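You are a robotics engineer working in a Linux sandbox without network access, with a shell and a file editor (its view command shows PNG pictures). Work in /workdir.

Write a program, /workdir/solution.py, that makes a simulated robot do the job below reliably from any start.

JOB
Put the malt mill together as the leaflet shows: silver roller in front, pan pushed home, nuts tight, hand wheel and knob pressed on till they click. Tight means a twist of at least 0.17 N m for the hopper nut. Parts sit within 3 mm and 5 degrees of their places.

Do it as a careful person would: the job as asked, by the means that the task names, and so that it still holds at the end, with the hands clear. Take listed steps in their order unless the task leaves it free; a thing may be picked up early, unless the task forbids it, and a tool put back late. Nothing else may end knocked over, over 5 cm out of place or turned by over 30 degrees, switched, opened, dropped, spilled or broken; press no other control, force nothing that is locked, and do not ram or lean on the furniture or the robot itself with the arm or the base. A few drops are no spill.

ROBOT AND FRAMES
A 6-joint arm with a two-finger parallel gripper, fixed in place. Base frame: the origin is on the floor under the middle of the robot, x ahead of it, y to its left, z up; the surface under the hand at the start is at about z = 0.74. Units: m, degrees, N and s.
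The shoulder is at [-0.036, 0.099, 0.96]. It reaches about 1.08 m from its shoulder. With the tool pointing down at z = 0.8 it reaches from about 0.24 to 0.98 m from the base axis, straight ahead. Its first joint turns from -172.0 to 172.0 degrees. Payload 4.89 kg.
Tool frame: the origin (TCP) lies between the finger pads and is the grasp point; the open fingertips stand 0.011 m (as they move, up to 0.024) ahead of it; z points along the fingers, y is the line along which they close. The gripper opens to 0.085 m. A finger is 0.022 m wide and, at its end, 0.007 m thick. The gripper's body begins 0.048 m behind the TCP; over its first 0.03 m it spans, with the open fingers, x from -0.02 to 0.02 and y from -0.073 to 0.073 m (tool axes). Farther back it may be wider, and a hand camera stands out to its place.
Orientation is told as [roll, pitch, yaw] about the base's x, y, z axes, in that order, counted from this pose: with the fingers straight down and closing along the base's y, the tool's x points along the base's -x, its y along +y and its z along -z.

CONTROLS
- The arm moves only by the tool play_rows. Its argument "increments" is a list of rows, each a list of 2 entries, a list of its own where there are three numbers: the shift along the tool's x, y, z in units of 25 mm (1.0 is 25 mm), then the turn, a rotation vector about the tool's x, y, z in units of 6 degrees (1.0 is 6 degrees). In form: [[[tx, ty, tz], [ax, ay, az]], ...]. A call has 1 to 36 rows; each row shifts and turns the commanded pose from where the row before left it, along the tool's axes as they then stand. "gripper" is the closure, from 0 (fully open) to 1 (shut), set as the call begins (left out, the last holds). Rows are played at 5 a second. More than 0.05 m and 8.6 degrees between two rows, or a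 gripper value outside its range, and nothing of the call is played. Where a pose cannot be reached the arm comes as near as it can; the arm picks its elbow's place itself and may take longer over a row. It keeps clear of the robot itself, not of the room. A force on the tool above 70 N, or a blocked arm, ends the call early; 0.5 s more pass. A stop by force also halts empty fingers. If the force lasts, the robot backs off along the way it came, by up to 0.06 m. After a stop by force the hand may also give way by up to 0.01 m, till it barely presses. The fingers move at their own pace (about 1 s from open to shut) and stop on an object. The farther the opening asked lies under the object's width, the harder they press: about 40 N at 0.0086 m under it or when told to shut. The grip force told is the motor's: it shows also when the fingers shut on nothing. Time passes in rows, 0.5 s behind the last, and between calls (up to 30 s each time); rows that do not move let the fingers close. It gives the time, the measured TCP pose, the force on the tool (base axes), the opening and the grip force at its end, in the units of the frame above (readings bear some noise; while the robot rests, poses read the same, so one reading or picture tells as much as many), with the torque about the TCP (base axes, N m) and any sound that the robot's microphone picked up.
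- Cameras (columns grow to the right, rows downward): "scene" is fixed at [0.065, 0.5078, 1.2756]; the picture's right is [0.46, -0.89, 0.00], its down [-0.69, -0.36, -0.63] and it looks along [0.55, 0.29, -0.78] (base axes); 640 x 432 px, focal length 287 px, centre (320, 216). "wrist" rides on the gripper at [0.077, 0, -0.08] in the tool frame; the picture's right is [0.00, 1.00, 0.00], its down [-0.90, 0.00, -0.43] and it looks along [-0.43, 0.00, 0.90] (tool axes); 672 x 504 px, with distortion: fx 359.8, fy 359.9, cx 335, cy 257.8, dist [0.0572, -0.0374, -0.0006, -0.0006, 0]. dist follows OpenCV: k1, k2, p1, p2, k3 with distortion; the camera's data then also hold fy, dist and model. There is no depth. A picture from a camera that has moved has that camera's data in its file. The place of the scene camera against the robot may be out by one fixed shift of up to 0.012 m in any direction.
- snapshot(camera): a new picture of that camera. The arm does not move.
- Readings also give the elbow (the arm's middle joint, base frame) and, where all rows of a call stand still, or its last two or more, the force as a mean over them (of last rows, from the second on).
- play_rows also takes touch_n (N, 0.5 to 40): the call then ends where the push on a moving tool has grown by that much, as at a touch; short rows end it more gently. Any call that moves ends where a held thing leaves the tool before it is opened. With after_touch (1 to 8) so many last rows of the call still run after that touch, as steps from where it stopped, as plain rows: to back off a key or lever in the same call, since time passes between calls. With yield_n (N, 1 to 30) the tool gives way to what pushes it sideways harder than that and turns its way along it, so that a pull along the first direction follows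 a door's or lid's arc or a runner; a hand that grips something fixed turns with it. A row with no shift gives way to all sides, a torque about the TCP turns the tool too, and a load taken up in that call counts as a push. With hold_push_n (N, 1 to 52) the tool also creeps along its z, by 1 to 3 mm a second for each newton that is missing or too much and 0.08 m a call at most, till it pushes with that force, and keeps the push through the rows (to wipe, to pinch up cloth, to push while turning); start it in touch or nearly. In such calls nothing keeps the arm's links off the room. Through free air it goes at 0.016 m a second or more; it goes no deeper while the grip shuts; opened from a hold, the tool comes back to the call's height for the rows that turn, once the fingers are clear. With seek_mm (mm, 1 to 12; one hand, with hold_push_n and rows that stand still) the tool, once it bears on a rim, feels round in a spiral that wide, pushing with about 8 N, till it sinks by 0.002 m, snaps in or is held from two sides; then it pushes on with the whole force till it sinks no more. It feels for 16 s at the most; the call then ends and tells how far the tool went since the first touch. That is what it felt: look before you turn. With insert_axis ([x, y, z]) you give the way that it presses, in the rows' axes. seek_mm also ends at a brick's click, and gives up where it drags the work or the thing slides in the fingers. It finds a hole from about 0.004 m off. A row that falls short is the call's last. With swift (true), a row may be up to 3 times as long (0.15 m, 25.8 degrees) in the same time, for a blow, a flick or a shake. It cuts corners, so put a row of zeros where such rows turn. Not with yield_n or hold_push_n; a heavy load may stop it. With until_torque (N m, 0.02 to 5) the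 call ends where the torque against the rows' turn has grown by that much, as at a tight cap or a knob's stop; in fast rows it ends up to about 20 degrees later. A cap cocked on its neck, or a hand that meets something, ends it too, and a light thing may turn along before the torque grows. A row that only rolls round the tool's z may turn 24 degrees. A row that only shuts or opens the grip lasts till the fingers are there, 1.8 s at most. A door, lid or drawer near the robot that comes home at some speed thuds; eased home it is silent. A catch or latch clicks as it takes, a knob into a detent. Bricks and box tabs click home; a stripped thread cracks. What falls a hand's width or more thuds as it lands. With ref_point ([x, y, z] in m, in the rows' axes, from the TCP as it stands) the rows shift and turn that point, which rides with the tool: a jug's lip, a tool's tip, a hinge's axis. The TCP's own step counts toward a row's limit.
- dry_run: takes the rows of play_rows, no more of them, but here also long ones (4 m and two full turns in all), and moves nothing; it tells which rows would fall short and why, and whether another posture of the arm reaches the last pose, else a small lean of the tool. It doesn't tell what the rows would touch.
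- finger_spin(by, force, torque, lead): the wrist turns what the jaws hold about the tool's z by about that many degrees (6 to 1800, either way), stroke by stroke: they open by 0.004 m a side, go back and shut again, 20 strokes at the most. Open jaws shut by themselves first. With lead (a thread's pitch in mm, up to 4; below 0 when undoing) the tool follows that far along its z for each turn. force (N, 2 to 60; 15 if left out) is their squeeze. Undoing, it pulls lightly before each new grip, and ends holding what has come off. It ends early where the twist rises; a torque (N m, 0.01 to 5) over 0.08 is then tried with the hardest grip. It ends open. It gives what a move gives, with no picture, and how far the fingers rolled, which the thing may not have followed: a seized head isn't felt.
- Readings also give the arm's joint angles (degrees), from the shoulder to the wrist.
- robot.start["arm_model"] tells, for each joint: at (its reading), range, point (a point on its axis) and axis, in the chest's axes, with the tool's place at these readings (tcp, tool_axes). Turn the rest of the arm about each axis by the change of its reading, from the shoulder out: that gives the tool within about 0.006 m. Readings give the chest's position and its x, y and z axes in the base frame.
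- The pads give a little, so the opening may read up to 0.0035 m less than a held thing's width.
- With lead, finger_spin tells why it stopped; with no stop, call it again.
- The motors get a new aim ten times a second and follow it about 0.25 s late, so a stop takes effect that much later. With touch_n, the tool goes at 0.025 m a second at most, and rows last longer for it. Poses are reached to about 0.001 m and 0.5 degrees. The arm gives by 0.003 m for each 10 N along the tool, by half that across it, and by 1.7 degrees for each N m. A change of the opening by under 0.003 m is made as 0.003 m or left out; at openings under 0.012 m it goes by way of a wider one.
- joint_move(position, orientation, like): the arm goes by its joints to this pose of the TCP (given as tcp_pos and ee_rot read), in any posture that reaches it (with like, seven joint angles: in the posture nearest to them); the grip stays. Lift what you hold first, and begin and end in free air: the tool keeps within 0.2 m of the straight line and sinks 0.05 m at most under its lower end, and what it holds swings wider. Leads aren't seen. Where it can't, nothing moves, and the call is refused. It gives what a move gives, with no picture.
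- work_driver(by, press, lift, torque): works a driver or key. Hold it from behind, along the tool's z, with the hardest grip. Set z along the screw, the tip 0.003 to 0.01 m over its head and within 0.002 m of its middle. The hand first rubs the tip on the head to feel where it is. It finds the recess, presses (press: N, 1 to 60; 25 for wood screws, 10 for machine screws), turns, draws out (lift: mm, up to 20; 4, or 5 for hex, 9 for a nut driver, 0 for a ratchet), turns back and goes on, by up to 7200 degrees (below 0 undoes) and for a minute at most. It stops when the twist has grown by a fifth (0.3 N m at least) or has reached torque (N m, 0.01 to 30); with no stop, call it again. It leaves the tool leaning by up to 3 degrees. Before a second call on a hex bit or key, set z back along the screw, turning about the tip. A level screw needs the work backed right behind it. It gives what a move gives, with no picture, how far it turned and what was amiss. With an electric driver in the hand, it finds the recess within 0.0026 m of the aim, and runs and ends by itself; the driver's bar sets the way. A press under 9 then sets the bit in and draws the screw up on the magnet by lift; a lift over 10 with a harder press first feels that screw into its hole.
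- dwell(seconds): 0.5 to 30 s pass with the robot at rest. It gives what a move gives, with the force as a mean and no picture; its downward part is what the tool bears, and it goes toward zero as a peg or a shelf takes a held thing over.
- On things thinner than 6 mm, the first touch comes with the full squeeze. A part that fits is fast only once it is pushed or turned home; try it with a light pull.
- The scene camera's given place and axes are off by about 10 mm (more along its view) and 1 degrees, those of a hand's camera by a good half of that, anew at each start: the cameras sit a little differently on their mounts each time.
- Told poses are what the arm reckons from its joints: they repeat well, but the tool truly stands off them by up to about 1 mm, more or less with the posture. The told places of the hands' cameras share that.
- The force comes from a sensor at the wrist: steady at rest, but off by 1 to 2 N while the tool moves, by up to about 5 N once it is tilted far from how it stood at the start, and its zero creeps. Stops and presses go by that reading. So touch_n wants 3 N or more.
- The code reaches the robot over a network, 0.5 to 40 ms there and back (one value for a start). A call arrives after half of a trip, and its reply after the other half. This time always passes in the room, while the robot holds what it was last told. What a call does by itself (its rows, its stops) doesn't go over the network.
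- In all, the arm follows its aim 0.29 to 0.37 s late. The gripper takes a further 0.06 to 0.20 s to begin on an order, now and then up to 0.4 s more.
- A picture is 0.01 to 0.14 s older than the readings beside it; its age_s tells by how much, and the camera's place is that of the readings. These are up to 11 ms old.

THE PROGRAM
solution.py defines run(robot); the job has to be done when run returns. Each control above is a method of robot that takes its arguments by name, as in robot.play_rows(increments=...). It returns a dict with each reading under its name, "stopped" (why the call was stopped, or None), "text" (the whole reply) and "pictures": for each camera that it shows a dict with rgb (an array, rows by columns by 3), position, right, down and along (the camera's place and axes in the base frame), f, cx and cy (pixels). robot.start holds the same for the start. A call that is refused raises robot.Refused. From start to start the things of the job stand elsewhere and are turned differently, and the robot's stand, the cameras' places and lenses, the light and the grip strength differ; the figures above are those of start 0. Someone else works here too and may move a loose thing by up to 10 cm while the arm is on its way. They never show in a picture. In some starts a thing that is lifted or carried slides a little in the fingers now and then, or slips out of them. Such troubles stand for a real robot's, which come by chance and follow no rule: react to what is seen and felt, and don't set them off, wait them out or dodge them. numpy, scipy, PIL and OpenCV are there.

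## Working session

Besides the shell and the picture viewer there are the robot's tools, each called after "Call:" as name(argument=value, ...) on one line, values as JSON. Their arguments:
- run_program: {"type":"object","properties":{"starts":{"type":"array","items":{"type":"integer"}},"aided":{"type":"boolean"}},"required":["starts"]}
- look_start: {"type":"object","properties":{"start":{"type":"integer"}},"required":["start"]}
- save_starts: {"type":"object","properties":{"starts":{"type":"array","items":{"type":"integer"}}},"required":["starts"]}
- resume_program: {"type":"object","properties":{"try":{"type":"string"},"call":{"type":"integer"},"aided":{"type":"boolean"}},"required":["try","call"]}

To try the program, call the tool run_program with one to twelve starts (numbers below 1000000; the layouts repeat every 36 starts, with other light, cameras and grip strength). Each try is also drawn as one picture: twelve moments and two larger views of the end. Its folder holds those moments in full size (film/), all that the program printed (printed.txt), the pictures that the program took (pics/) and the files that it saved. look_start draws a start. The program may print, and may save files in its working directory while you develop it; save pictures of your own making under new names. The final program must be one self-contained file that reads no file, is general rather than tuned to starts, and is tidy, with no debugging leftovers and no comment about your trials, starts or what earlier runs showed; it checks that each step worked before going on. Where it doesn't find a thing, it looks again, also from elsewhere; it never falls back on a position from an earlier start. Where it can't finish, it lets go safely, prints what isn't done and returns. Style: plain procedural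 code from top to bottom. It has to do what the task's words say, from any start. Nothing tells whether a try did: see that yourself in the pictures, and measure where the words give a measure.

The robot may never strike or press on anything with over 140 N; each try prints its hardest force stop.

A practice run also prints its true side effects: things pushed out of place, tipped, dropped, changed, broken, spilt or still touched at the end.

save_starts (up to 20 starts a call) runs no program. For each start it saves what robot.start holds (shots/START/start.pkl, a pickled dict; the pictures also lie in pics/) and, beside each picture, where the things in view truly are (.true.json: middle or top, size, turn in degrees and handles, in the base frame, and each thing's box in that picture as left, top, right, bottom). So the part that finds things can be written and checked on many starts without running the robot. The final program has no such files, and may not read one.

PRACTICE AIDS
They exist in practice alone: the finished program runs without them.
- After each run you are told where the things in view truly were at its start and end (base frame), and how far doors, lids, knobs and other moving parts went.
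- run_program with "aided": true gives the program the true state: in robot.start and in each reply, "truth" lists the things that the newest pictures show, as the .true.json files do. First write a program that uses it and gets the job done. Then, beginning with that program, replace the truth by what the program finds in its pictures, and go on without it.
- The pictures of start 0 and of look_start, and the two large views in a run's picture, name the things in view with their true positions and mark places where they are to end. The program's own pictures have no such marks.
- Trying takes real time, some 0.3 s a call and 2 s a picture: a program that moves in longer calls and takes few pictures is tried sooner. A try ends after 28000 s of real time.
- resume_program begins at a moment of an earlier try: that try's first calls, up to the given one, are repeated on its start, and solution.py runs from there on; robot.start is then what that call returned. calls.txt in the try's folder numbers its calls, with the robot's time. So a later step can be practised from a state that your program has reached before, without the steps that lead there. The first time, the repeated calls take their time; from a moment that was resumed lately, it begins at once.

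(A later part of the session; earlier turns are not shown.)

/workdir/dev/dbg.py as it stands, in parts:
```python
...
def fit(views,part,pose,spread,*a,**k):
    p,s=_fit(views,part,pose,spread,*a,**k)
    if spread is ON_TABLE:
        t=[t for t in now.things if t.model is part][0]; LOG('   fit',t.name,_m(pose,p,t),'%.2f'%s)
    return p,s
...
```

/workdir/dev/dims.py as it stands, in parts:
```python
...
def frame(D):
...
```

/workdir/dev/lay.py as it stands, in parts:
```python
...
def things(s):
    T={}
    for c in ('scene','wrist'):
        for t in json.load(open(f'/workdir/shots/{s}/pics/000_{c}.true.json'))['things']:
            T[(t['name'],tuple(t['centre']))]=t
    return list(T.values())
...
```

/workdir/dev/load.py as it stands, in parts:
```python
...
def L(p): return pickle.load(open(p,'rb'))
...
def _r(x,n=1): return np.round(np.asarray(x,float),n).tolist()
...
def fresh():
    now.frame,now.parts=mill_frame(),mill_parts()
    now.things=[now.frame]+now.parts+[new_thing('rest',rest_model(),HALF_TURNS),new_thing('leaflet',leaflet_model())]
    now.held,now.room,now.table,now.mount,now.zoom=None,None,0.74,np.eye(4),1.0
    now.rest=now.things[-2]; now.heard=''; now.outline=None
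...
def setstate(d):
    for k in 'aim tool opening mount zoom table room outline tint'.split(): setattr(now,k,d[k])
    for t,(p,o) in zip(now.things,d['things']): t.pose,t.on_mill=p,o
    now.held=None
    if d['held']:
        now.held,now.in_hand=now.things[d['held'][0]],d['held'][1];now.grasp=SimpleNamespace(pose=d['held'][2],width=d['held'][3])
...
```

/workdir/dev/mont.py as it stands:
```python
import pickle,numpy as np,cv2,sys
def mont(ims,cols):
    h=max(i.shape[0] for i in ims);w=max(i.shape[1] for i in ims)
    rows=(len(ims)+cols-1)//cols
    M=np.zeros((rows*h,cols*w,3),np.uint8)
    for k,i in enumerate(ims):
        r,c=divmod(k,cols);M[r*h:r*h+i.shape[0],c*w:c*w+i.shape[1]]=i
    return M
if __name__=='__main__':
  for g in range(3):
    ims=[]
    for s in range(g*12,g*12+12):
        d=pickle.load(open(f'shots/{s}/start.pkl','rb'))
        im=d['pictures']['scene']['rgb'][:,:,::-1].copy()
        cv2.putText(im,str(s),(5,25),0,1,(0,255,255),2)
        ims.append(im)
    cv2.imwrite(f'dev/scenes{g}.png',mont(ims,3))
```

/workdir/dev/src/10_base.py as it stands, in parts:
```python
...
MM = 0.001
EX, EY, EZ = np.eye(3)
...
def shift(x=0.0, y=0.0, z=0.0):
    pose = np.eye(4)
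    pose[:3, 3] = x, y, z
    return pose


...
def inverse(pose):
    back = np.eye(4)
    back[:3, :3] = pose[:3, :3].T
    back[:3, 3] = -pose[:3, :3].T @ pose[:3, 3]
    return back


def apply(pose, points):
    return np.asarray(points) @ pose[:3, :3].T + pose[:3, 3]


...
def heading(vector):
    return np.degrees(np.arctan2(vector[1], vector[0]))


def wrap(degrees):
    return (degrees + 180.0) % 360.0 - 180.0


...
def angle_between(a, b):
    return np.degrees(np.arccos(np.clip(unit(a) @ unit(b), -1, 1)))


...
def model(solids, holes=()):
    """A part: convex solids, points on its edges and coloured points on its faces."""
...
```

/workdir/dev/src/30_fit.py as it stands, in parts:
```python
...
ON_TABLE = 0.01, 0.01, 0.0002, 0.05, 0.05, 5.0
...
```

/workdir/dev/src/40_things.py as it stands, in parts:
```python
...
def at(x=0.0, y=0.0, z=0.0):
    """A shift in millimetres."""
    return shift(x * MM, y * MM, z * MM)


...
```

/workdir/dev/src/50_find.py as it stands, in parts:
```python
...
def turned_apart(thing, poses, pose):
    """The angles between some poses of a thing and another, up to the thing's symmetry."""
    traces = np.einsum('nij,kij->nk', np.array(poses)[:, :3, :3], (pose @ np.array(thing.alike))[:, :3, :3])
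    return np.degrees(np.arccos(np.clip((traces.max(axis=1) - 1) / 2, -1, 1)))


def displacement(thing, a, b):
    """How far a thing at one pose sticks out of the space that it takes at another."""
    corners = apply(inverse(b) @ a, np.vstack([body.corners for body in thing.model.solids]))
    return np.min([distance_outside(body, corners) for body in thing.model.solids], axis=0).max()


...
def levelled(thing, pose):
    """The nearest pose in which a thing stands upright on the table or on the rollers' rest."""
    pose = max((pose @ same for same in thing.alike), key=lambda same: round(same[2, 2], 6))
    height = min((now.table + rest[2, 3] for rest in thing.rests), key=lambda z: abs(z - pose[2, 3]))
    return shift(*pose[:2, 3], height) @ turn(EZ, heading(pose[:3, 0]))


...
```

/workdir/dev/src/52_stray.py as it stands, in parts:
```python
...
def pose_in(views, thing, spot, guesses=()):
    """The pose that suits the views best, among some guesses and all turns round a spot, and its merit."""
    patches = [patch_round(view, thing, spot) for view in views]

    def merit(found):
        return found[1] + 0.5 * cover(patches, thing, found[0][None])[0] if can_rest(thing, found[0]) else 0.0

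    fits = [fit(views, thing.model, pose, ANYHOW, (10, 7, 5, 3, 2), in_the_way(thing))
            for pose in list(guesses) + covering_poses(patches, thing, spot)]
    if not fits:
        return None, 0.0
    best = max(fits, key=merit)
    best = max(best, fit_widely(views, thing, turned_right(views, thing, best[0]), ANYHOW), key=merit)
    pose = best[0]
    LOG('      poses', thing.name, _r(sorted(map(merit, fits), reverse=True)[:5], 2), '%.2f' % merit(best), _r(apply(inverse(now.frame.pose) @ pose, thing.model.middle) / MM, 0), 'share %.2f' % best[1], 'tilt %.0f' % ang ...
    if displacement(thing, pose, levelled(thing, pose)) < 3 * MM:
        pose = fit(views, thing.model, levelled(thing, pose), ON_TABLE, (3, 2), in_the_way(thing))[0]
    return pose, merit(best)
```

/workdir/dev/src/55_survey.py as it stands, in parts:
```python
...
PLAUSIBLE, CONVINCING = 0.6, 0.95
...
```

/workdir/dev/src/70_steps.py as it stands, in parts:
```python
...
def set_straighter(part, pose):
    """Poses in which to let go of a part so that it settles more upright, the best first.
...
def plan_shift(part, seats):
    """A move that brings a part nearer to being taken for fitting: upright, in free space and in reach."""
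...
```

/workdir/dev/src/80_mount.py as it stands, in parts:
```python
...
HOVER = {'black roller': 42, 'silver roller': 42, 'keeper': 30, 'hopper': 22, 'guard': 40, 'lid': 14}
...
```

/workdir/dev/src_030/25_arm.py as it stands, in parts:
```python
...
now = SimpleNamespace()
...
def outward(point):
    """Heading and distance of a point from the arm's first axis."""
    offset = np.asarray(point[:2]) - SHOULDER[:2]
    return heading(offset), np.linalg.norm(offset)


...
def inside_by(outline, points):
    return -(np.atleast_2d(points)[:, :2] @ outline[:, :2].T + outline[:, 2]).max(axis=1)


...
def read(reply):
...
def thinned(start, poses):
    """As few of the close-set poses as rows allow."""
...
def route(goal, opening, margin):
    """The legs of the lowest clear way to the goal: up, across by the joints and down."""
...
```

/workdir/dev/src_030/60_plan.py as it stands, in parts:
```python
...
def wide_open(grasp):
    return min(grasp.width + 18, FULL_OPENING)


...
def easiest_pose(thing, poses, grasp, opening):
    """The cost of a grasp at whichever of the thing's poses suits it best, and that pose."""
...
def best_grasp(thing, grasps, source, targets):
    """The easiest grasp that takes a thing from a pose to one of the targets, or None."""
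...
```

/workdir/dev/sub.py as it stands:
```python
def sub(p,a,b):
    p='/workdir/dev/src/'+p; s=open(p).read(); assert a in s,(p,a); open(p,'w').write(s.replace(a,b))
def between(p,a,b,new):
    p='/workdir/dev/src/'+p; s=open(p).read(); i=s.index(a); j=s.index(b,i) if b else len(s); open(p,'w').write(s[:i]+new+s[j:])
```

```bash
cd /workdir && cat dev/t14.py; for s in 28 31 33; do grep -nE 'FOUND|NOGET|cannot get|plan_shift' runs/031_start$s/log.txt | grep -A3 -E 'FOUND (black|hopper)' | head -4 | cut -c1-150; done; ls runs/031_start28 runs/031_start33 | head -50
```

```text
exec(open('/workdir/dev/load.py').read())
fresh();d=L(sorted(glob.glob('/workdir/runs/030_start16*/state_*.pkl'))[0]);setstate(d)
f=now.frame;print(outward(f.pose[:3,3]),wrap(heading(f.pose[:3,1])-outward(f.pose[:3,3])[0]))
for t in now.things: print(t.name,_r(t.pose[:3,3],3),round(heading(t.pose[:3,0])),_r(outward(t.pose[:3,3]),2))
P=frame_places();print(len(P))
others=[t for t in now.things if t is not f]
D=[distance_to(others,part_spheres(f.model,p)) for p in P]
print('room>15',sum(x>0.015 for x in D),'>5',sum(x>0.005 for x in D))
S=[p for p,x in zip(P,D) if x>0.005 and suits_frame(p,0.005)];print('suits',len(S))
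print([best_grasp(f,f.shifting,f.pose,[p]) is not None for p in S][:30])
for g in f.shifting: print(strain(f.pose@g.pose),hand_room(f,f.pose,g,wide_open(g)))
im=np.full((700,700,3),255,np.uint8)
to=lambda p:np.c_[350-(p[:,1]-0.55)*600,350-(p[:,0]-0.5)*600].astype(np.int32)
for t in now.things:
    for b in t.model.solids: cv2.polylines(im,[cv2.convexHull(to(apply(t.pose,b.corners)))],True,(0,0,0))
    cv2.putText(im,t.name,tuple(to(t.pose[None,:3,3])[0].tolist()),0,.4,(0,0,255))
g=np.dstack(np.meshgrid(np.arange(-.1,1.1,.01),np.arange(-.1,1.2,.01))).reshape(-1,2)
for q in to(g[np.abs(inside_by(now.outline,g))<.005]): cv2.circle(im,tuple(q.tolist()),1,(255,0,0))
for r in .55,.78: cv2.circle(im,tuple(to(SHOULDER[None])[0].tolist()),int(r*600),(0,200,0))
cv2.imwrite('/workdir/dev/v.png',im)
242: 280.3 FOUND black roller [278.0, 125.0, 15.0] tilt 0
245: 280.3 > plan_shift black roller #133 cpu 73
246: 280.3 TROUBLE black roller [314.0, 66.0, 176.0] the hand cannot get at the black roller
279: 321.7 FOUND black roller [278.0, 125.0, 15.0] tilt 0
173: 202.9 FOUND black roller [225.0, 62.0, 17.0] tilt 7
176: 202.9 > plan_shift black roller #94 cpu 48
177: 202.9 TROUBLE black roller [262.0, 4.0, 179.0] the hand cannot get at the black roller
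208: 249.5 FOUND black roller [225.0, 62.0, 17.0] tilt 7
561: 742.5 FOUND hopper [-18.0, 285.0, 16.0] tilt 113
564: 742.5 > plan_shift hopper #331 cpu 246
565: 742.5 TROUBLE hopper [33.0, 211.0, 142.0] the hand cannot get at the hopper
654: 901.4 FOUND hopper [36.0, 294.0, 66.0] tilt 123
runs/031_start28:
calls.txt
film
film.png
log.txt
pics
printed.txt
solution.py
state_105.pkl
state_133.pkl
state_148.pkl
state_163.pkl
state_178.pkl
state_193.pkl
state_208.pkl
state_223.pkl
state_238.pkl
state_253.pkl
state_268.pkl
state_283.pkl
state_30.pkl
state_46.pkl
state_74.pkl
views.pkl

runs/031_start33:
calls.txt
film
film.png
log.txt
pics
printed.txt
solution.py
state_102.pkl
state_130.pkl
state_152.pkl
state_181.pkl
state_201.pkl
state_230.pkl
state_247.pkl
state_30.pkl
state_331.pkl
state_380.pkl
state_397.pkl
state_463.pkl
state_47.pkl
state_478.pkl
state_491.pkl
state_508.pkl
state_546.pkl
```

```bash
cd /workdir && grep -hE 'TROUBLE' runs/02[5-9]*/log.txt runs/030*/log.txt runs/031*/log.txt | grep -E 'left the tool|slipped|not in the fingers' | cut -c1-110 | sed 's/, / /g'; python3 -c "import mujoco" ; python3 -c "import pybullet"
```

```text
 200.8 TROUBLE the arm was stopped on its way: stopped in row 10: the held thing left the tool; the commanded 
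 264.9 TROUBLE the arm was stopped on its way: stopped in row 5: the held thing left the tool; the commanded p
 944.1 TROUBLE the arm was stopped on its way: stopped in row 18: the held thing left the tool; the commanded 
1073.5 TROUBLE the arm was stopped on its way: stopped in row 14: the held thing left the tool; the commanded 
 820.6 TROUBLE the arm was stopped on its way: stopped in row 11: the held thing left the tool; the commanded 
 848.2 TROUBLE the arm was stopped on its way: stopped in row 3: the held thing left the tool; the commanded p
 234.4 TROUBLE the arm was stopped on its way: stopped in row 11: the held thing left the tool; the commanded 
 988.4 TROUBLE the lid slipped out of the fingers
 198.0 TROUBLE the arm was stopped on its way: stopped in row 4: the held thing left the tool; the commanded p
 225.4 TROUBLE the keeper slipped out of the fingers
 267.6 TROUBLE the arm was stopped on its way: stopped in row 10: the held thing left the tool; the commanded 
 910.6 TROUBLE knob [-408.0 46.0 129.0]  in row 4: the held thing left the tool; the commanded pose is now t
 991.2 TROUBLE knob [-305.0 103.0 115.0]  in row 6: the held thing left the tool; the commanded pose is now 
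1227.8 TROUBLE knob [-343.0 153.0 122.0]  in row 14: the held thing left the tool; the commanded pose is now
 207.7 TROUBLE keeper [-51.0 -181.0 198.0]  in row 4: the held thing left the tool; the commanded pose is no
 240.4 TROUBLE keeper [-38.0 -231.0 48.0] the keeper slipped out of the fingers
 338.7 TROUBLE keeper [141.0 -281.0 76.0]  in row 1: the held thing left the tool; the commanded pose is now
 398.4 TROUBLE hopper [-196.0 37.0 230.0]  in row 5: the held thing left the tool; the commanded pose is now
 562.7 TROUBLE nut [7.0 -148.0 57.0] the nut slipped out of the fingers
 590.8 TROUBLE nut [7.0 -150.0 191.0]  in row 5: the held thing left the tool; the commanded pose is now the
 724.5 TROUBLE nut [-5.0 -186.0 55.0] the nut is not in the fingers as it was taken
1243.7 TROUBLE nut [53.0 -127.0 191.0]  in row 21: the held thing left the tool; the commanded pose is now t
 485.8 TROUBLE keeper [-63.0 -186.0 199.0]  in row 4: the held thing left the tool; the commanded pose is no
1644.3 TROUBLE knob [-281.0 95.0 129.0]  in row 5: the held thing left the tool; the commanded pose is now t
 121.1 TROUBLE pan [0.0 -179.0 170.0]  in row 17: the held thing left the tool; the commanded pose is now th
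 548.7 TROUBLE nut [-64.0 0.0 179.0] the nut is not in the fingers as it was takenTraceback (most recent call last):
  File "<string>", line 1, in <module>
    import pybullet
ModuleNotFoundError: No module named 'pybullet'
```

```bash
cd /workdir
cat > dev/phys.py <<'EOF'
# my own rigid-body model of the scene (from the part solids), for making plausible resting poses
import mujoco
def _geoms(part,tag,assets,extra=''):
    out=''
    for i,b in enumerate(part.solids):
        if b.profile is not None and len(b.profile)==2 and b.profile[0,0]==b.profile[1,0]:
            p=b.place@shift(z=b.profile[:,1].mean());q=Rotation.from_matrix(p[:3,:3]).as_quat()[[3,0,1,2]]
            out+='<geom type="cylinder" size="%f %f" pos="%f %f %f" quat="%f %f %f %f" %s/>'%(b.profile[0,0],abs(np.ptp(b.profile[:,1]))/2,*p[:3,3],*q,extra)
        else:
            assets.append('<mesh name="%s_%d" vertex="%s"/>'%(tag,i,' '.join('%.5f'%x for x in b.corners.ravel())))
            out+='<geom type="mesh" mesh="%s_%d" %s/>'%(tag,i,extra)
    return out
def _pq(p): return 'pos="%f %f %f" quat="%f %f %f %f"'%(*p[:3,3],*Rotation.from_matrix(p[:3,:3]).as_quat()[[3,0,1,2]])
def settle_sim(thing,pose,vel=(0,0,0),spin=(0,0,0),T=3.0):
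    assets=[];body=''
    for k,t in enumerate(now.things):
        if t is not thing and t.pose is not None: body+='<body %s>%s</body>'%(_pq(t.pose),_geoms(t.model,'t%d'%k,assets))
    body+='<body %s><freejoint/>%s</body>'%(_pq(pose),_geoms(thing.model,'me',assets))
    xml='<mujoco><option timestep="0.001" cone="elliptic"/><default><geom condim="6" friction="0.6 0.004 0.0003" solref="0.004 0.7" density="2000"/></default><asset>%s</asset><worldbody><geom type="plane" size="3 3 .1" pos="0 0 %f"/>%s</worldbody></mujoco>'%(''.join(assets),now.table,body)
    m=mujoco.MjModel.from_xml_string(xml);d=mujoco.MjData(m);d.qvel[:3]=vel;d.qvel[3:]=spin
    for i in range(int(T*10)):
        mujoco.mj_step(m,d,100)
        if i>4 and np.abs(d.qvel[:3]).max()<0.001 and np.abs(d.qvel[3:]).max()<0.03: break
    p=shift(*d.qpos[:3]);p[:3,:3]=Rotation.from_quat(d.qpos[[4,5,6,3]]).as_matrix();return p
EOF
cat > dev/b1.py <<'EOF'
exec(open('/workdir/dev/load.py').read());exec(open('/workdir/dev/phys.py').read())
rng=np.random.default_rng(1);out=[];fresh()
for run in sorted(glob.glob('/workdir/runs/029*')+glob.glob('/workdir/runs/030*')):
    done=set()
    for f in sorted(glob.glob(run+'/state_*.pkl'),key=lambda p:int(p.split('_')[-1][:-4]))[1:]:
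        d=L(f);setstate(d)
        k=next((i for i,t in enumerate(now.things) if t.on_mill is None),None);part=now.things[k]
        if k in done or part.pose is None or not part.seats: continue
        done.add(k)
        plan=best_grasp(part,part.fitting,part.pose,[now.frame.pose@s for s in part.seats])
        if plan is None: continue
        now.held,now.in_hand,now.aim,now.opening=part,inverse(plan.grasp.pose),shift(z=0.025)@plan.origin@plan.grasp.pose,plan.grasp.width
        off=(0,-12,112) if part.name=='pan' else (0,0,HOVER.get(part.name,20)) if part.name in HOVER or part.name=='nut' else 22*(inverse(now.frame.pose)@plan.goal)[:3,2]
        legs=route(now.frame.pose@at(*off)@inverse(now.frame.pose)@plan.goal@plan.grasp.pose,now.opening,0.016);now.held=None
        if legs is None: continue
        poses=[now.aim]
        for leg in legs:
            if len(leg)>1 or not np.allclose(poses[-1],leg[0],atol=1e-5): poses+=thinned(poses[-1],leg)+[leg[-1]]*2
        for _ in range(2):
            i=rng.integers(0,len(poses)-1);v=(poses[i+1][:3,3]-poses[i][:3,3])*2.5*(1,1,0)
            p=settle_sim(part,poses[i]@now.in_hand,v,rng.normal(size=3)*2)
            out.append(dict(state=d,k=k,pose=p,src=f.split('runs/')[1],off=inside_by(now.outline,apply(p,part.model.middle))[0]<0))
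pickle.dump(out,open('/workdir/dev/drops.pkl','wb'));print(len(out),sum(o['off'] for o in out))
EOF
python3 - <<'EOF'
exec(open('dev/sub.py').read())
sub('52_stray.py',"    if displacement(thing, pose, levelled(thing, pose)) < 3 * MM:\n        pose = fit(views, thing.model, levelled(thing, pose), ON_TABLE","    level = levelled(thing, pose)\n    if displacement(thing, pose, level) < 3 * MM and turned_apart(thing, [level], pose)[0] < 20:\n        pose = fit(views, thing.model, level, ON_TABLE")
EOF
time python3 dev/b1.py
```

```text
492 7
real	1m31.973s
user	1m31.322s
sys	0m0.376s
```

```bash
cd /workdir && cat > dev/b2.py <<'EOF'
# scores the planner on dropped parts: usage b2.py shard nshards [names]
exec(open('/workdir/dev/load.py').read());exec(open('/workdir/dev/phys.py').read())
D=L('/workdir/dev/drops.pkl');fresh();res=[]
sel=sys.argv[3].split(',') if len(sys.argv)>3 else None
for n,o in list(enumerate(D))[int(sys.argv[1])::int(sys.argv[2])]:
    setstate(o['state']);part=now.things[o['k']];part.pose=o['pose'];story=[]
    if sel and part.name not in sel and str(n) not in sel: continue
    if o['off']: continue
    seats=[now.frame.pose@s for s in part.seats];t0=time.process_time()
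    def desc(): return '%s t%.0f'%(_r(apply(inverse(now.frame.pose)@part.pose,part.model.middle)/MM,0),min(angle_between((part.pose@s)[:3,2],EZ) for s in part.alike))
    first=desc();end='loop'
    for step in range(8):
        lv=levelled(part,part.pose)
        if displacement(part,part.pose,lv)<3*MM and turned_apart(part,[lv],part.pose)[0]<20: part.pose=lv
        if any(displacement(part,part.pose,s)<2*MM and turned_apart(part,[s],part.pose)[0]<20 for s in seats): end='ok';break
        if best_grasp(part,part.fitting,part.pose,seats) is not None: end='ok';break
        try: plan=plan_shift(part,seats)
        except Failed: end='NOGET';break
        mover=getattr(plan,'thing',part)
        mover.pose=settle_sim(mover,shift(z=0.0003)@plan.goal);story.append(('' if mover is part else '['+mover.name+']')+'w%g>%.0f=%.0f'%(plan.grasp.width,min(angle_between((plan.goal@s)[:3,2],EZ) for s in mover.alike),min(angle_between((mover.pose@s)[:3,2],EZ) for s in mover.alike)))
    print(n,end,len(story),part.name.replace(' ','_'),first.replace('.0,',',').replace('.0]',']').replace(', ',' '),' '.join(story),'%.0fs'%(time.process_time()-t0),flush=True)
EOF
cat > dev/b2.sh <<'EOF'
#!/bin/bash
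cd /workdir; export OMP_NUM_THREADS=1 OPENBLAS_NUM_THREADS=1
python3 dev/b2.py 0 2 $1 > /tmp/b0.txt 2>&1 & python3 dev/b2.py 1 2 $1 > /tmp/b1.txt 2>&1; wait; cat /tmp/b0.txt /tmp/b1.txt | sort -n > /tmp/b.txt
awk '{n[$4]++; if($2!="ok") f[$4]++; s[$4]+=$3; t[$4]+=$NF} END{for(k in n) printf "%s %d/%d fail, %.1f moves, %.0fs\n",k,f[k],n[k],s[k]/n[k],t[k]/n[k]}' /tmp/b.txt
EOF
chmod +x dev/b2.sh; time dev/b2.sh; grep -v ' ok ' /tmp/b.txt | cut -c1-140 | sort -k4,4 | head -70
```

```text
Still running in the background as job /tmp/bash_jobs.1000/d016e4b559f3 (pid 7912).
```

```bash
cat /tmp/bash_jobs.1000/d016e4b559f3/stdout | cut -c1-130; cat /tmp/bash_jobs.1000/d016e4b559f3/stderr
```

```text
pan 2/40 fail, 0.1 moves, 0s
guard 1/38 fail, 0.2 moves, 0s
hopper 0/25 fail, 0.5 moves, 1s
nut 26/89 fail, 2.6 moves, 14s
lid 1/38 fail, 0.1 moves, 0s
black_roller 2/46 fail, 0.1 moves, 0s
hand_wheel 2/30 fail, 0.5 moves, 1s
knob 0/44 fail, 0.8 moves, 6s
silver_roller 7/44 fail, 0.0 moves, 1s
keeper 6/91 fail, 0.8 moves, 2s
439 NOGET 0 black_roller [56 197 16] t2  1s
457 NOGET 0 black_roller [237 117 16] t1  1s
15 NOGET 0 guard [-120 -4 12] t180  1s
164 NOGET 0 hand_wheel [175 7 13] t148  0s
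348 NOGET 0 hand_wheel [189 -35 12] t148  1s
128 NOGET 0 keeper [82 -89 15] t180  0s
221 loop 8 keeper [28 -167 15] t180 w22>180=180 w68>110=90 w68>90=90 w68>90=90 w68>90=90 w68>90=90 w68>90=90 w68>90=90 27s
332 NOGET 0 keeper [-115 -28 11] t90  0s
425 NOGET 0 keeper [-92 -90 15] t180  0s
444 loop 8 keeper [178 -108 11] t90 w68>90=90 w68>90=90 w68>90=90 w68>90=90 w68>90=90 w68>90=90 w68>90=90 w68>90=90 20s
86 NOGET 0 keeper [31 -80 19] t74  0s
254 NOGET 0 lid [-29 129 15] t139  1s
113 loop 8 nut [-27 -154 12] t180 w25>180=180 w25>135=180 w25>180=180 w25>135=180 w25>180=180 w25>135=180 w25>180=180 w25>135=180 
115 NOGET 0 nut [110 -22 12] t90  1s
13 loop 8 nut [-112 -128 12] t180 w25>135=180 w25>135=180 w25>180=180 w25>180=180 w25>180=180 w25>180=180 w25>180=180 w25>180=180 
178 loop 8 nut [-36 -189 13] t180 w25>180=180 w25>180=180 w25>135=180 w25>135=180 w25>180=180 w25>180=180 w25>135=180 w25>135=180 
179 loop 8 nut [-37 -82 17] t143 w25>143=180 w25>180=180 w25>135=180 w25>135=180 w25>180=180 w25>180=180 w25>180=180 w25>135=180 5
181 loop 8 nut [62 -167 12] t180 w25>180=180 w25>135=180 w25>135=180 w25>90=90 w25>90=90 w25>90=90 w25>90=90 w25>90=90 40s
248 NOGET 0 nut [-46 8 137] t90  1s
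249 NOGET 0 nut [-16 -177 13] t90  1s
272 loop 8 nut [-148 -125 12] t180 w25>135=180 w25>180=180 w25>180=180 w25>180=180 w25>180=180 w25>180=180 w25>180=180 w25>180=180
273 NOGET 0 nut [-51 -156 12] t90  1s
29 loop 8 nut [-145 -26 13] t90 w25>90=90 w25>90=90 w25>90=90 w25>90=90 w25>90=90 w25>90=90 w25>90=90 w25>90=90 19s
296 loop 8 nut [51 -151 12] t180 w25>180=180 w25>180=180 w25>180=180 w25>135=180 w25>135=180 w25>180=180 w25>135=180 w25>135=180 6
297 NOGET 0 nut [37 -86 12] t90  1s
31 loop 8 nut [10 -86 16] t145 w25>145=180 w25>180=180 w25>180=180 w25>135=180 w25>135=180 w25>180=180 w25>180=180 w25>135=180 61s
317 NOGET 0 nut [48 -10 137] t90  1s
386 loop 8 nut [-200 -44 13] t90 w25>90=90 w25>90=90 w25>90=90 w25>90=90 w25>90=90 w25>90=90 w25>90=90 w25>90=90 18s
388 loop 8 nut [-48 -160 12] t180 w25>180=180 w25>135=180 w25>180=180 w25>135=180 w25>180=180 w25>135=180 w25>180=180 w25>135=180 
428 loop 8 nut [-184 -79 12] t180 w25>135=180 w25>180=180 w25>180=180 w25>180=180 w25>135=180 w25>135=180 w25>180=180 w25>180=180 
429 NOGET 0 nut [-100 -7 13] t90  1s
430 loop 8 nut [-71 -96 13] t180 w25>180=180 w25>180=180 w25>135=180 w25>135=180 w25>180=180 w25>180=180 w25>135=180 w25>135=180 5
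446 loop 8 nut [-163 -92 13] t90 w25>90=90 w25>90=90 w25>90=90 w25>90=90 w25>90=90 w25>90=90 w25>90=90 w25>90=90 19s
448 NOGET 0 nut [6 -87 13] t90  1s
466 loop 8 nut [-94 -201 12] t180 w25>180=180 w25>135=180 w25>135=180 w25>180=180 w25>180=180 w25>135=180 w25>135=180 w25>180=180 
467 loop 8 nut [-99 -66 12] t180 w25>180=180 w25>135=180 w25>180=180 w25>180=180 w25>135=180 w25>135=180 w25>180=180 w25>180=180 6
72 loop 8 nut [-67 -169 12] t180 w25>180=180 w25>135=180 w25>135=180 w25>180=180 w25>180=180 w25>135=180 w25>135=180 w25>180=180 6
92 loop 8 nut [-42 -167 12] t180 w25>135=180 w25>135=180 w25>135=180 w25>135=180 w25>135=180 w25>135=180 w25>135=180 w25>135=180 6
191 NOGET 0 pan [-143 -122 28] t90  0s
305 NOGET 0 pan [24 -112 33] t90  0s
126 NOGET 0 silver_roller [62 -184 16] t0  2s
147 NOGET 0 silver_roller [24 -92 16] t1  2s
171 NOGET 0 silver_roller [267 -212 15] t2  2s
23 NOGET 0 silver_roller [6 -38 72] t35  2s
330 NOGET 0 silver_roller [8 -99 16] t2  2s
378 NOGET 0 silver_roller [12 -91 16] t1  2s
423 NOGET 0 silver_roller [-10 -94 16] t2  2s

real	17m53.138s
user	30m20.071s
sys	0m0.434s
```

```bash
cd /workdir && cat > /tmp/d.py <<'EOF'
exec(open('/workdir/dev/load.py').read());exec(open('/workdir/dev/phys.py').read())
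D=L('/workdir/dev/drops.pkl');fresh()
for n in map(int,sys.argv[1:]):
    o=D[n];setstate(o['state']);part=now.things[o['k']];part.pose=o['pose'];seats=[now.frame.pose@s for s in part.seats]
    plan=plan_shift(part,seats);part.pose=settle_sim(part,shift(z=0.0003)@plan.goal)
    if part.pose[2,2]<-0.5: continue
    print(n,part.name,_r(outward(part.pose[:3,3]),2),'axis',wrap(heading(part.pose[:3,2])-outward(part.pose[:3,3])[0]),angle_between(part.pose[:3,2],EZ))
    origins=[part.pose@s for s in part.alike];lying=max(origins,key=lambda p:p[2,2])
    rests=set_straighter(part.model,lying);print([round(angle_between(r[:3,2],EZ)) for r in rests])
    for g in part.shifting:
        c,org=easiest_pose(part,origins,g,wide_open(g))
        if org is not None:
            T=org@g.pose
            print(g.width,'rel %.0f'%angle_between(g.pose[:3,2],-EZ),'lean %.0f'%angle_between(T[:3,2],-EZ),'cam %.2f'%T[2,0],'y %.2f'%T[2,1],'c %.1f'%c,[round(angle_between((r@inverse(lying)@T)[:3,2],-EZ)) for r in rests])
EOF
python3 /tmp/d.py 29 444
```

```text
29 nut [67.44, 0.68] axis -91.1097771321777 89.98759731156304
[0, 20, 90]
25 rel 120 lean 31 cam -0.50 y 0.13 c 1.3 [120, 100, 31]
25 rel 120 lean 31 cam 0.50 y -0.13 c 1.3 [120, 100, 31]
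25 rel 105 lean 17 cam -0.26 y 0.13 c 0.7 [105, 85, 17]
25 rel 105 lean 17 cam 0.26 y -0.13 c 0.7 [105, 85, 17]
25 rel 90 lean 7 cam -0.00 y 0.13 c 0.7 [90, 70, 7]
25 rel 90 lean 7 cam -0.00 y 0.13 c 0.2 [90, 70, 7]
25 rel 75 lean 17 cam 0.26 y 0.13 c 0.6 [75, 55, 17]
25 rel 75 lean 17 cam 0.26 y 0.13 c 0.6 [75, 55, 17]
25 rel 90 lean 7 cam -0.00 y 0.13 c 0.7 [90, 70, 7]
25 rel 90 lean 7 cam -0.00 y 0.13 c 0.2 [90, 70, 7]
25 rel 105 lean 17 cam 0.26 y -0.13 c 0.7 [105, 85, 17]
25 rel 105 lean 17 cam -0.26 y 0.13 c 0.7 [105, 85, 17]
25 rel 120 lean 31 cam 0.50 y -0.13 c 1.3 [120, 100, 31]
25 rel 120 lean 31 cam -0.50 y 0.13 c 1.3 [120, 100, 31]
444 keeper [14.75, 0.68] axis -91.59023311121533 90.00039925157799
[0, 20, 90]
68 rel 135 lean 45 cam 0.71 y -0.00 c 1.8 [135, 115, 45]
68 rel 135 lean 45 cam 0.71 y -0.00 c 1.5 [135, 115, 45]
68 rel 120 lean 30 cam 0.50 y -0.00 c 1.0 [120, 100, 30]
68 rel 120 lean 30 cam 0.50 y -0.00 c 0.6 [120, 100, 30]
68 rel 105 lean 15 cam -0.26 y 0.00 c 0.4 [105, 85, 15]
68 rel 105 lean 15 cam -0.26 y 0.00 c 0.2 [105, 85, 15]
68 rel 105 lean 15 cam 0.26 y -0.00 c 0.4 [105, 85, 15]
68 rel 105 lean 15 cam 0.26 y -0.00 c 0.3 [105, 85, 15]
68 rel 90 lean 0 cam 0.00 y 0.00 c 0.1 [90, 70, 0]
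68 rel 90 lean 0 cam 0.00 y 0.00 c 0.1 [90, 70, 0]
68 rel 90 lean 0 cam -0.00 y -0.00 c 0.2 [90, 70, 0]
68 rel 90 lean 0 cam -0.00 y -0.00 c 0.2 [90, 70, 0]
68 rel 90 lean 0 cam -0.00 y -0.00 c 0.2 [90, 70, 0]
68 rel 90 lean 0 cam -0.00 y -0.00 c 0.2 [90, 70, 0]
68 rel 90 lean 0 cam 0.00 y 0.00 c 0.1 [90, 70, 0]
68 rel 90 lean 0 cam 0.00 y 0.00 c 0.1 [90, 70, 0]
68 rel 105 lean 15 cam 0.26 y -0.00 c 0.4 [105, 85, 15]
68 rel 105 lean 15 cam 0.26 y -0.00 c 0.3 [105, 85, 15]
68 rel 105 lean 15 cam -0.26 y 0.00 c 0.4 [105, 85, 15]
68 rel 105 lean 15 cam -0.26 y 0.00 c 0.2 [105, 85, 15]
68 rel 120 lean 30 cam 0.50 y -0.00 c 1.0 [120, 100, 30]
68 rel 120 lean 30 cam 0.50 y -0.00 c 0.6 [120, 100, 30]
68 rel 135 lean 45 cam 0.71 y -0.00 c 1.8 [135, 115, 45]
68 rel 135 lean 45 cam 0.71 y -0.00 c 1.5 [135, 115, 45]
29 rel 90 lean 15 cam 0.26 y 0.00 c 0.4 [90, 71, 15]
29 rel 90 lean 0 cam 0.00 y -0.00 c 0.5 [90, 70, 0]
29 rel 90 lean 0 cam -0.00 y 0.00 c 0.0 [90, 70, 0]
29 rel 90 lean 15 cam 0.26 y -0.00 c 0.9 [90, 71, 15]
29 rel 90 lean 15 cam -0.26 y 0.00 c 0.4 [90, 71, 15]
29 rel 90 lean 30 cam 0.50 y -0.00 c 1.6 [90, 73, 30]
29 rel 90 lean 30 cam -0.50 y 0.00 c 1.1 [90, 73, 30]
29 rel 90 lean 45 cam 0.71 y -0.00 c 2.4 [90, 76, 45]
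29 rel 90 lean 30 cam 0.50 y 0.00 c 1.1 [90, 73, 30]
29 rel 90 lean 15 cam 0.26 y 0.00 c 0.4 [90, 71, 15]
29 rel 90 lean 0 cam 0.00 y -0.00 c 0.5 [90, 70, 0]
29 rel 90 lean 0 cam -0.00 y 0.00 c 0.0 [90, 70, 0]
29 rel 90 lean 15 cam 0.26 y -0.00 c 0.9 [90, 71, 15]
29 rel 90 lean 15 cam -0.26 y 0.00 c 0.4 [90, 71, 15]
29 rel 90 lean 30 cam 0.50 y -0.00 c 1.6 [90, 73, 30]
29 rel 90 lean 30 cam -0.50 y 0.00 c 1.1 [90, 73, 30]
29 rel 90 lean 45 cam 0.71 y -0.00 c 2.4 [90, 76, 45]
```

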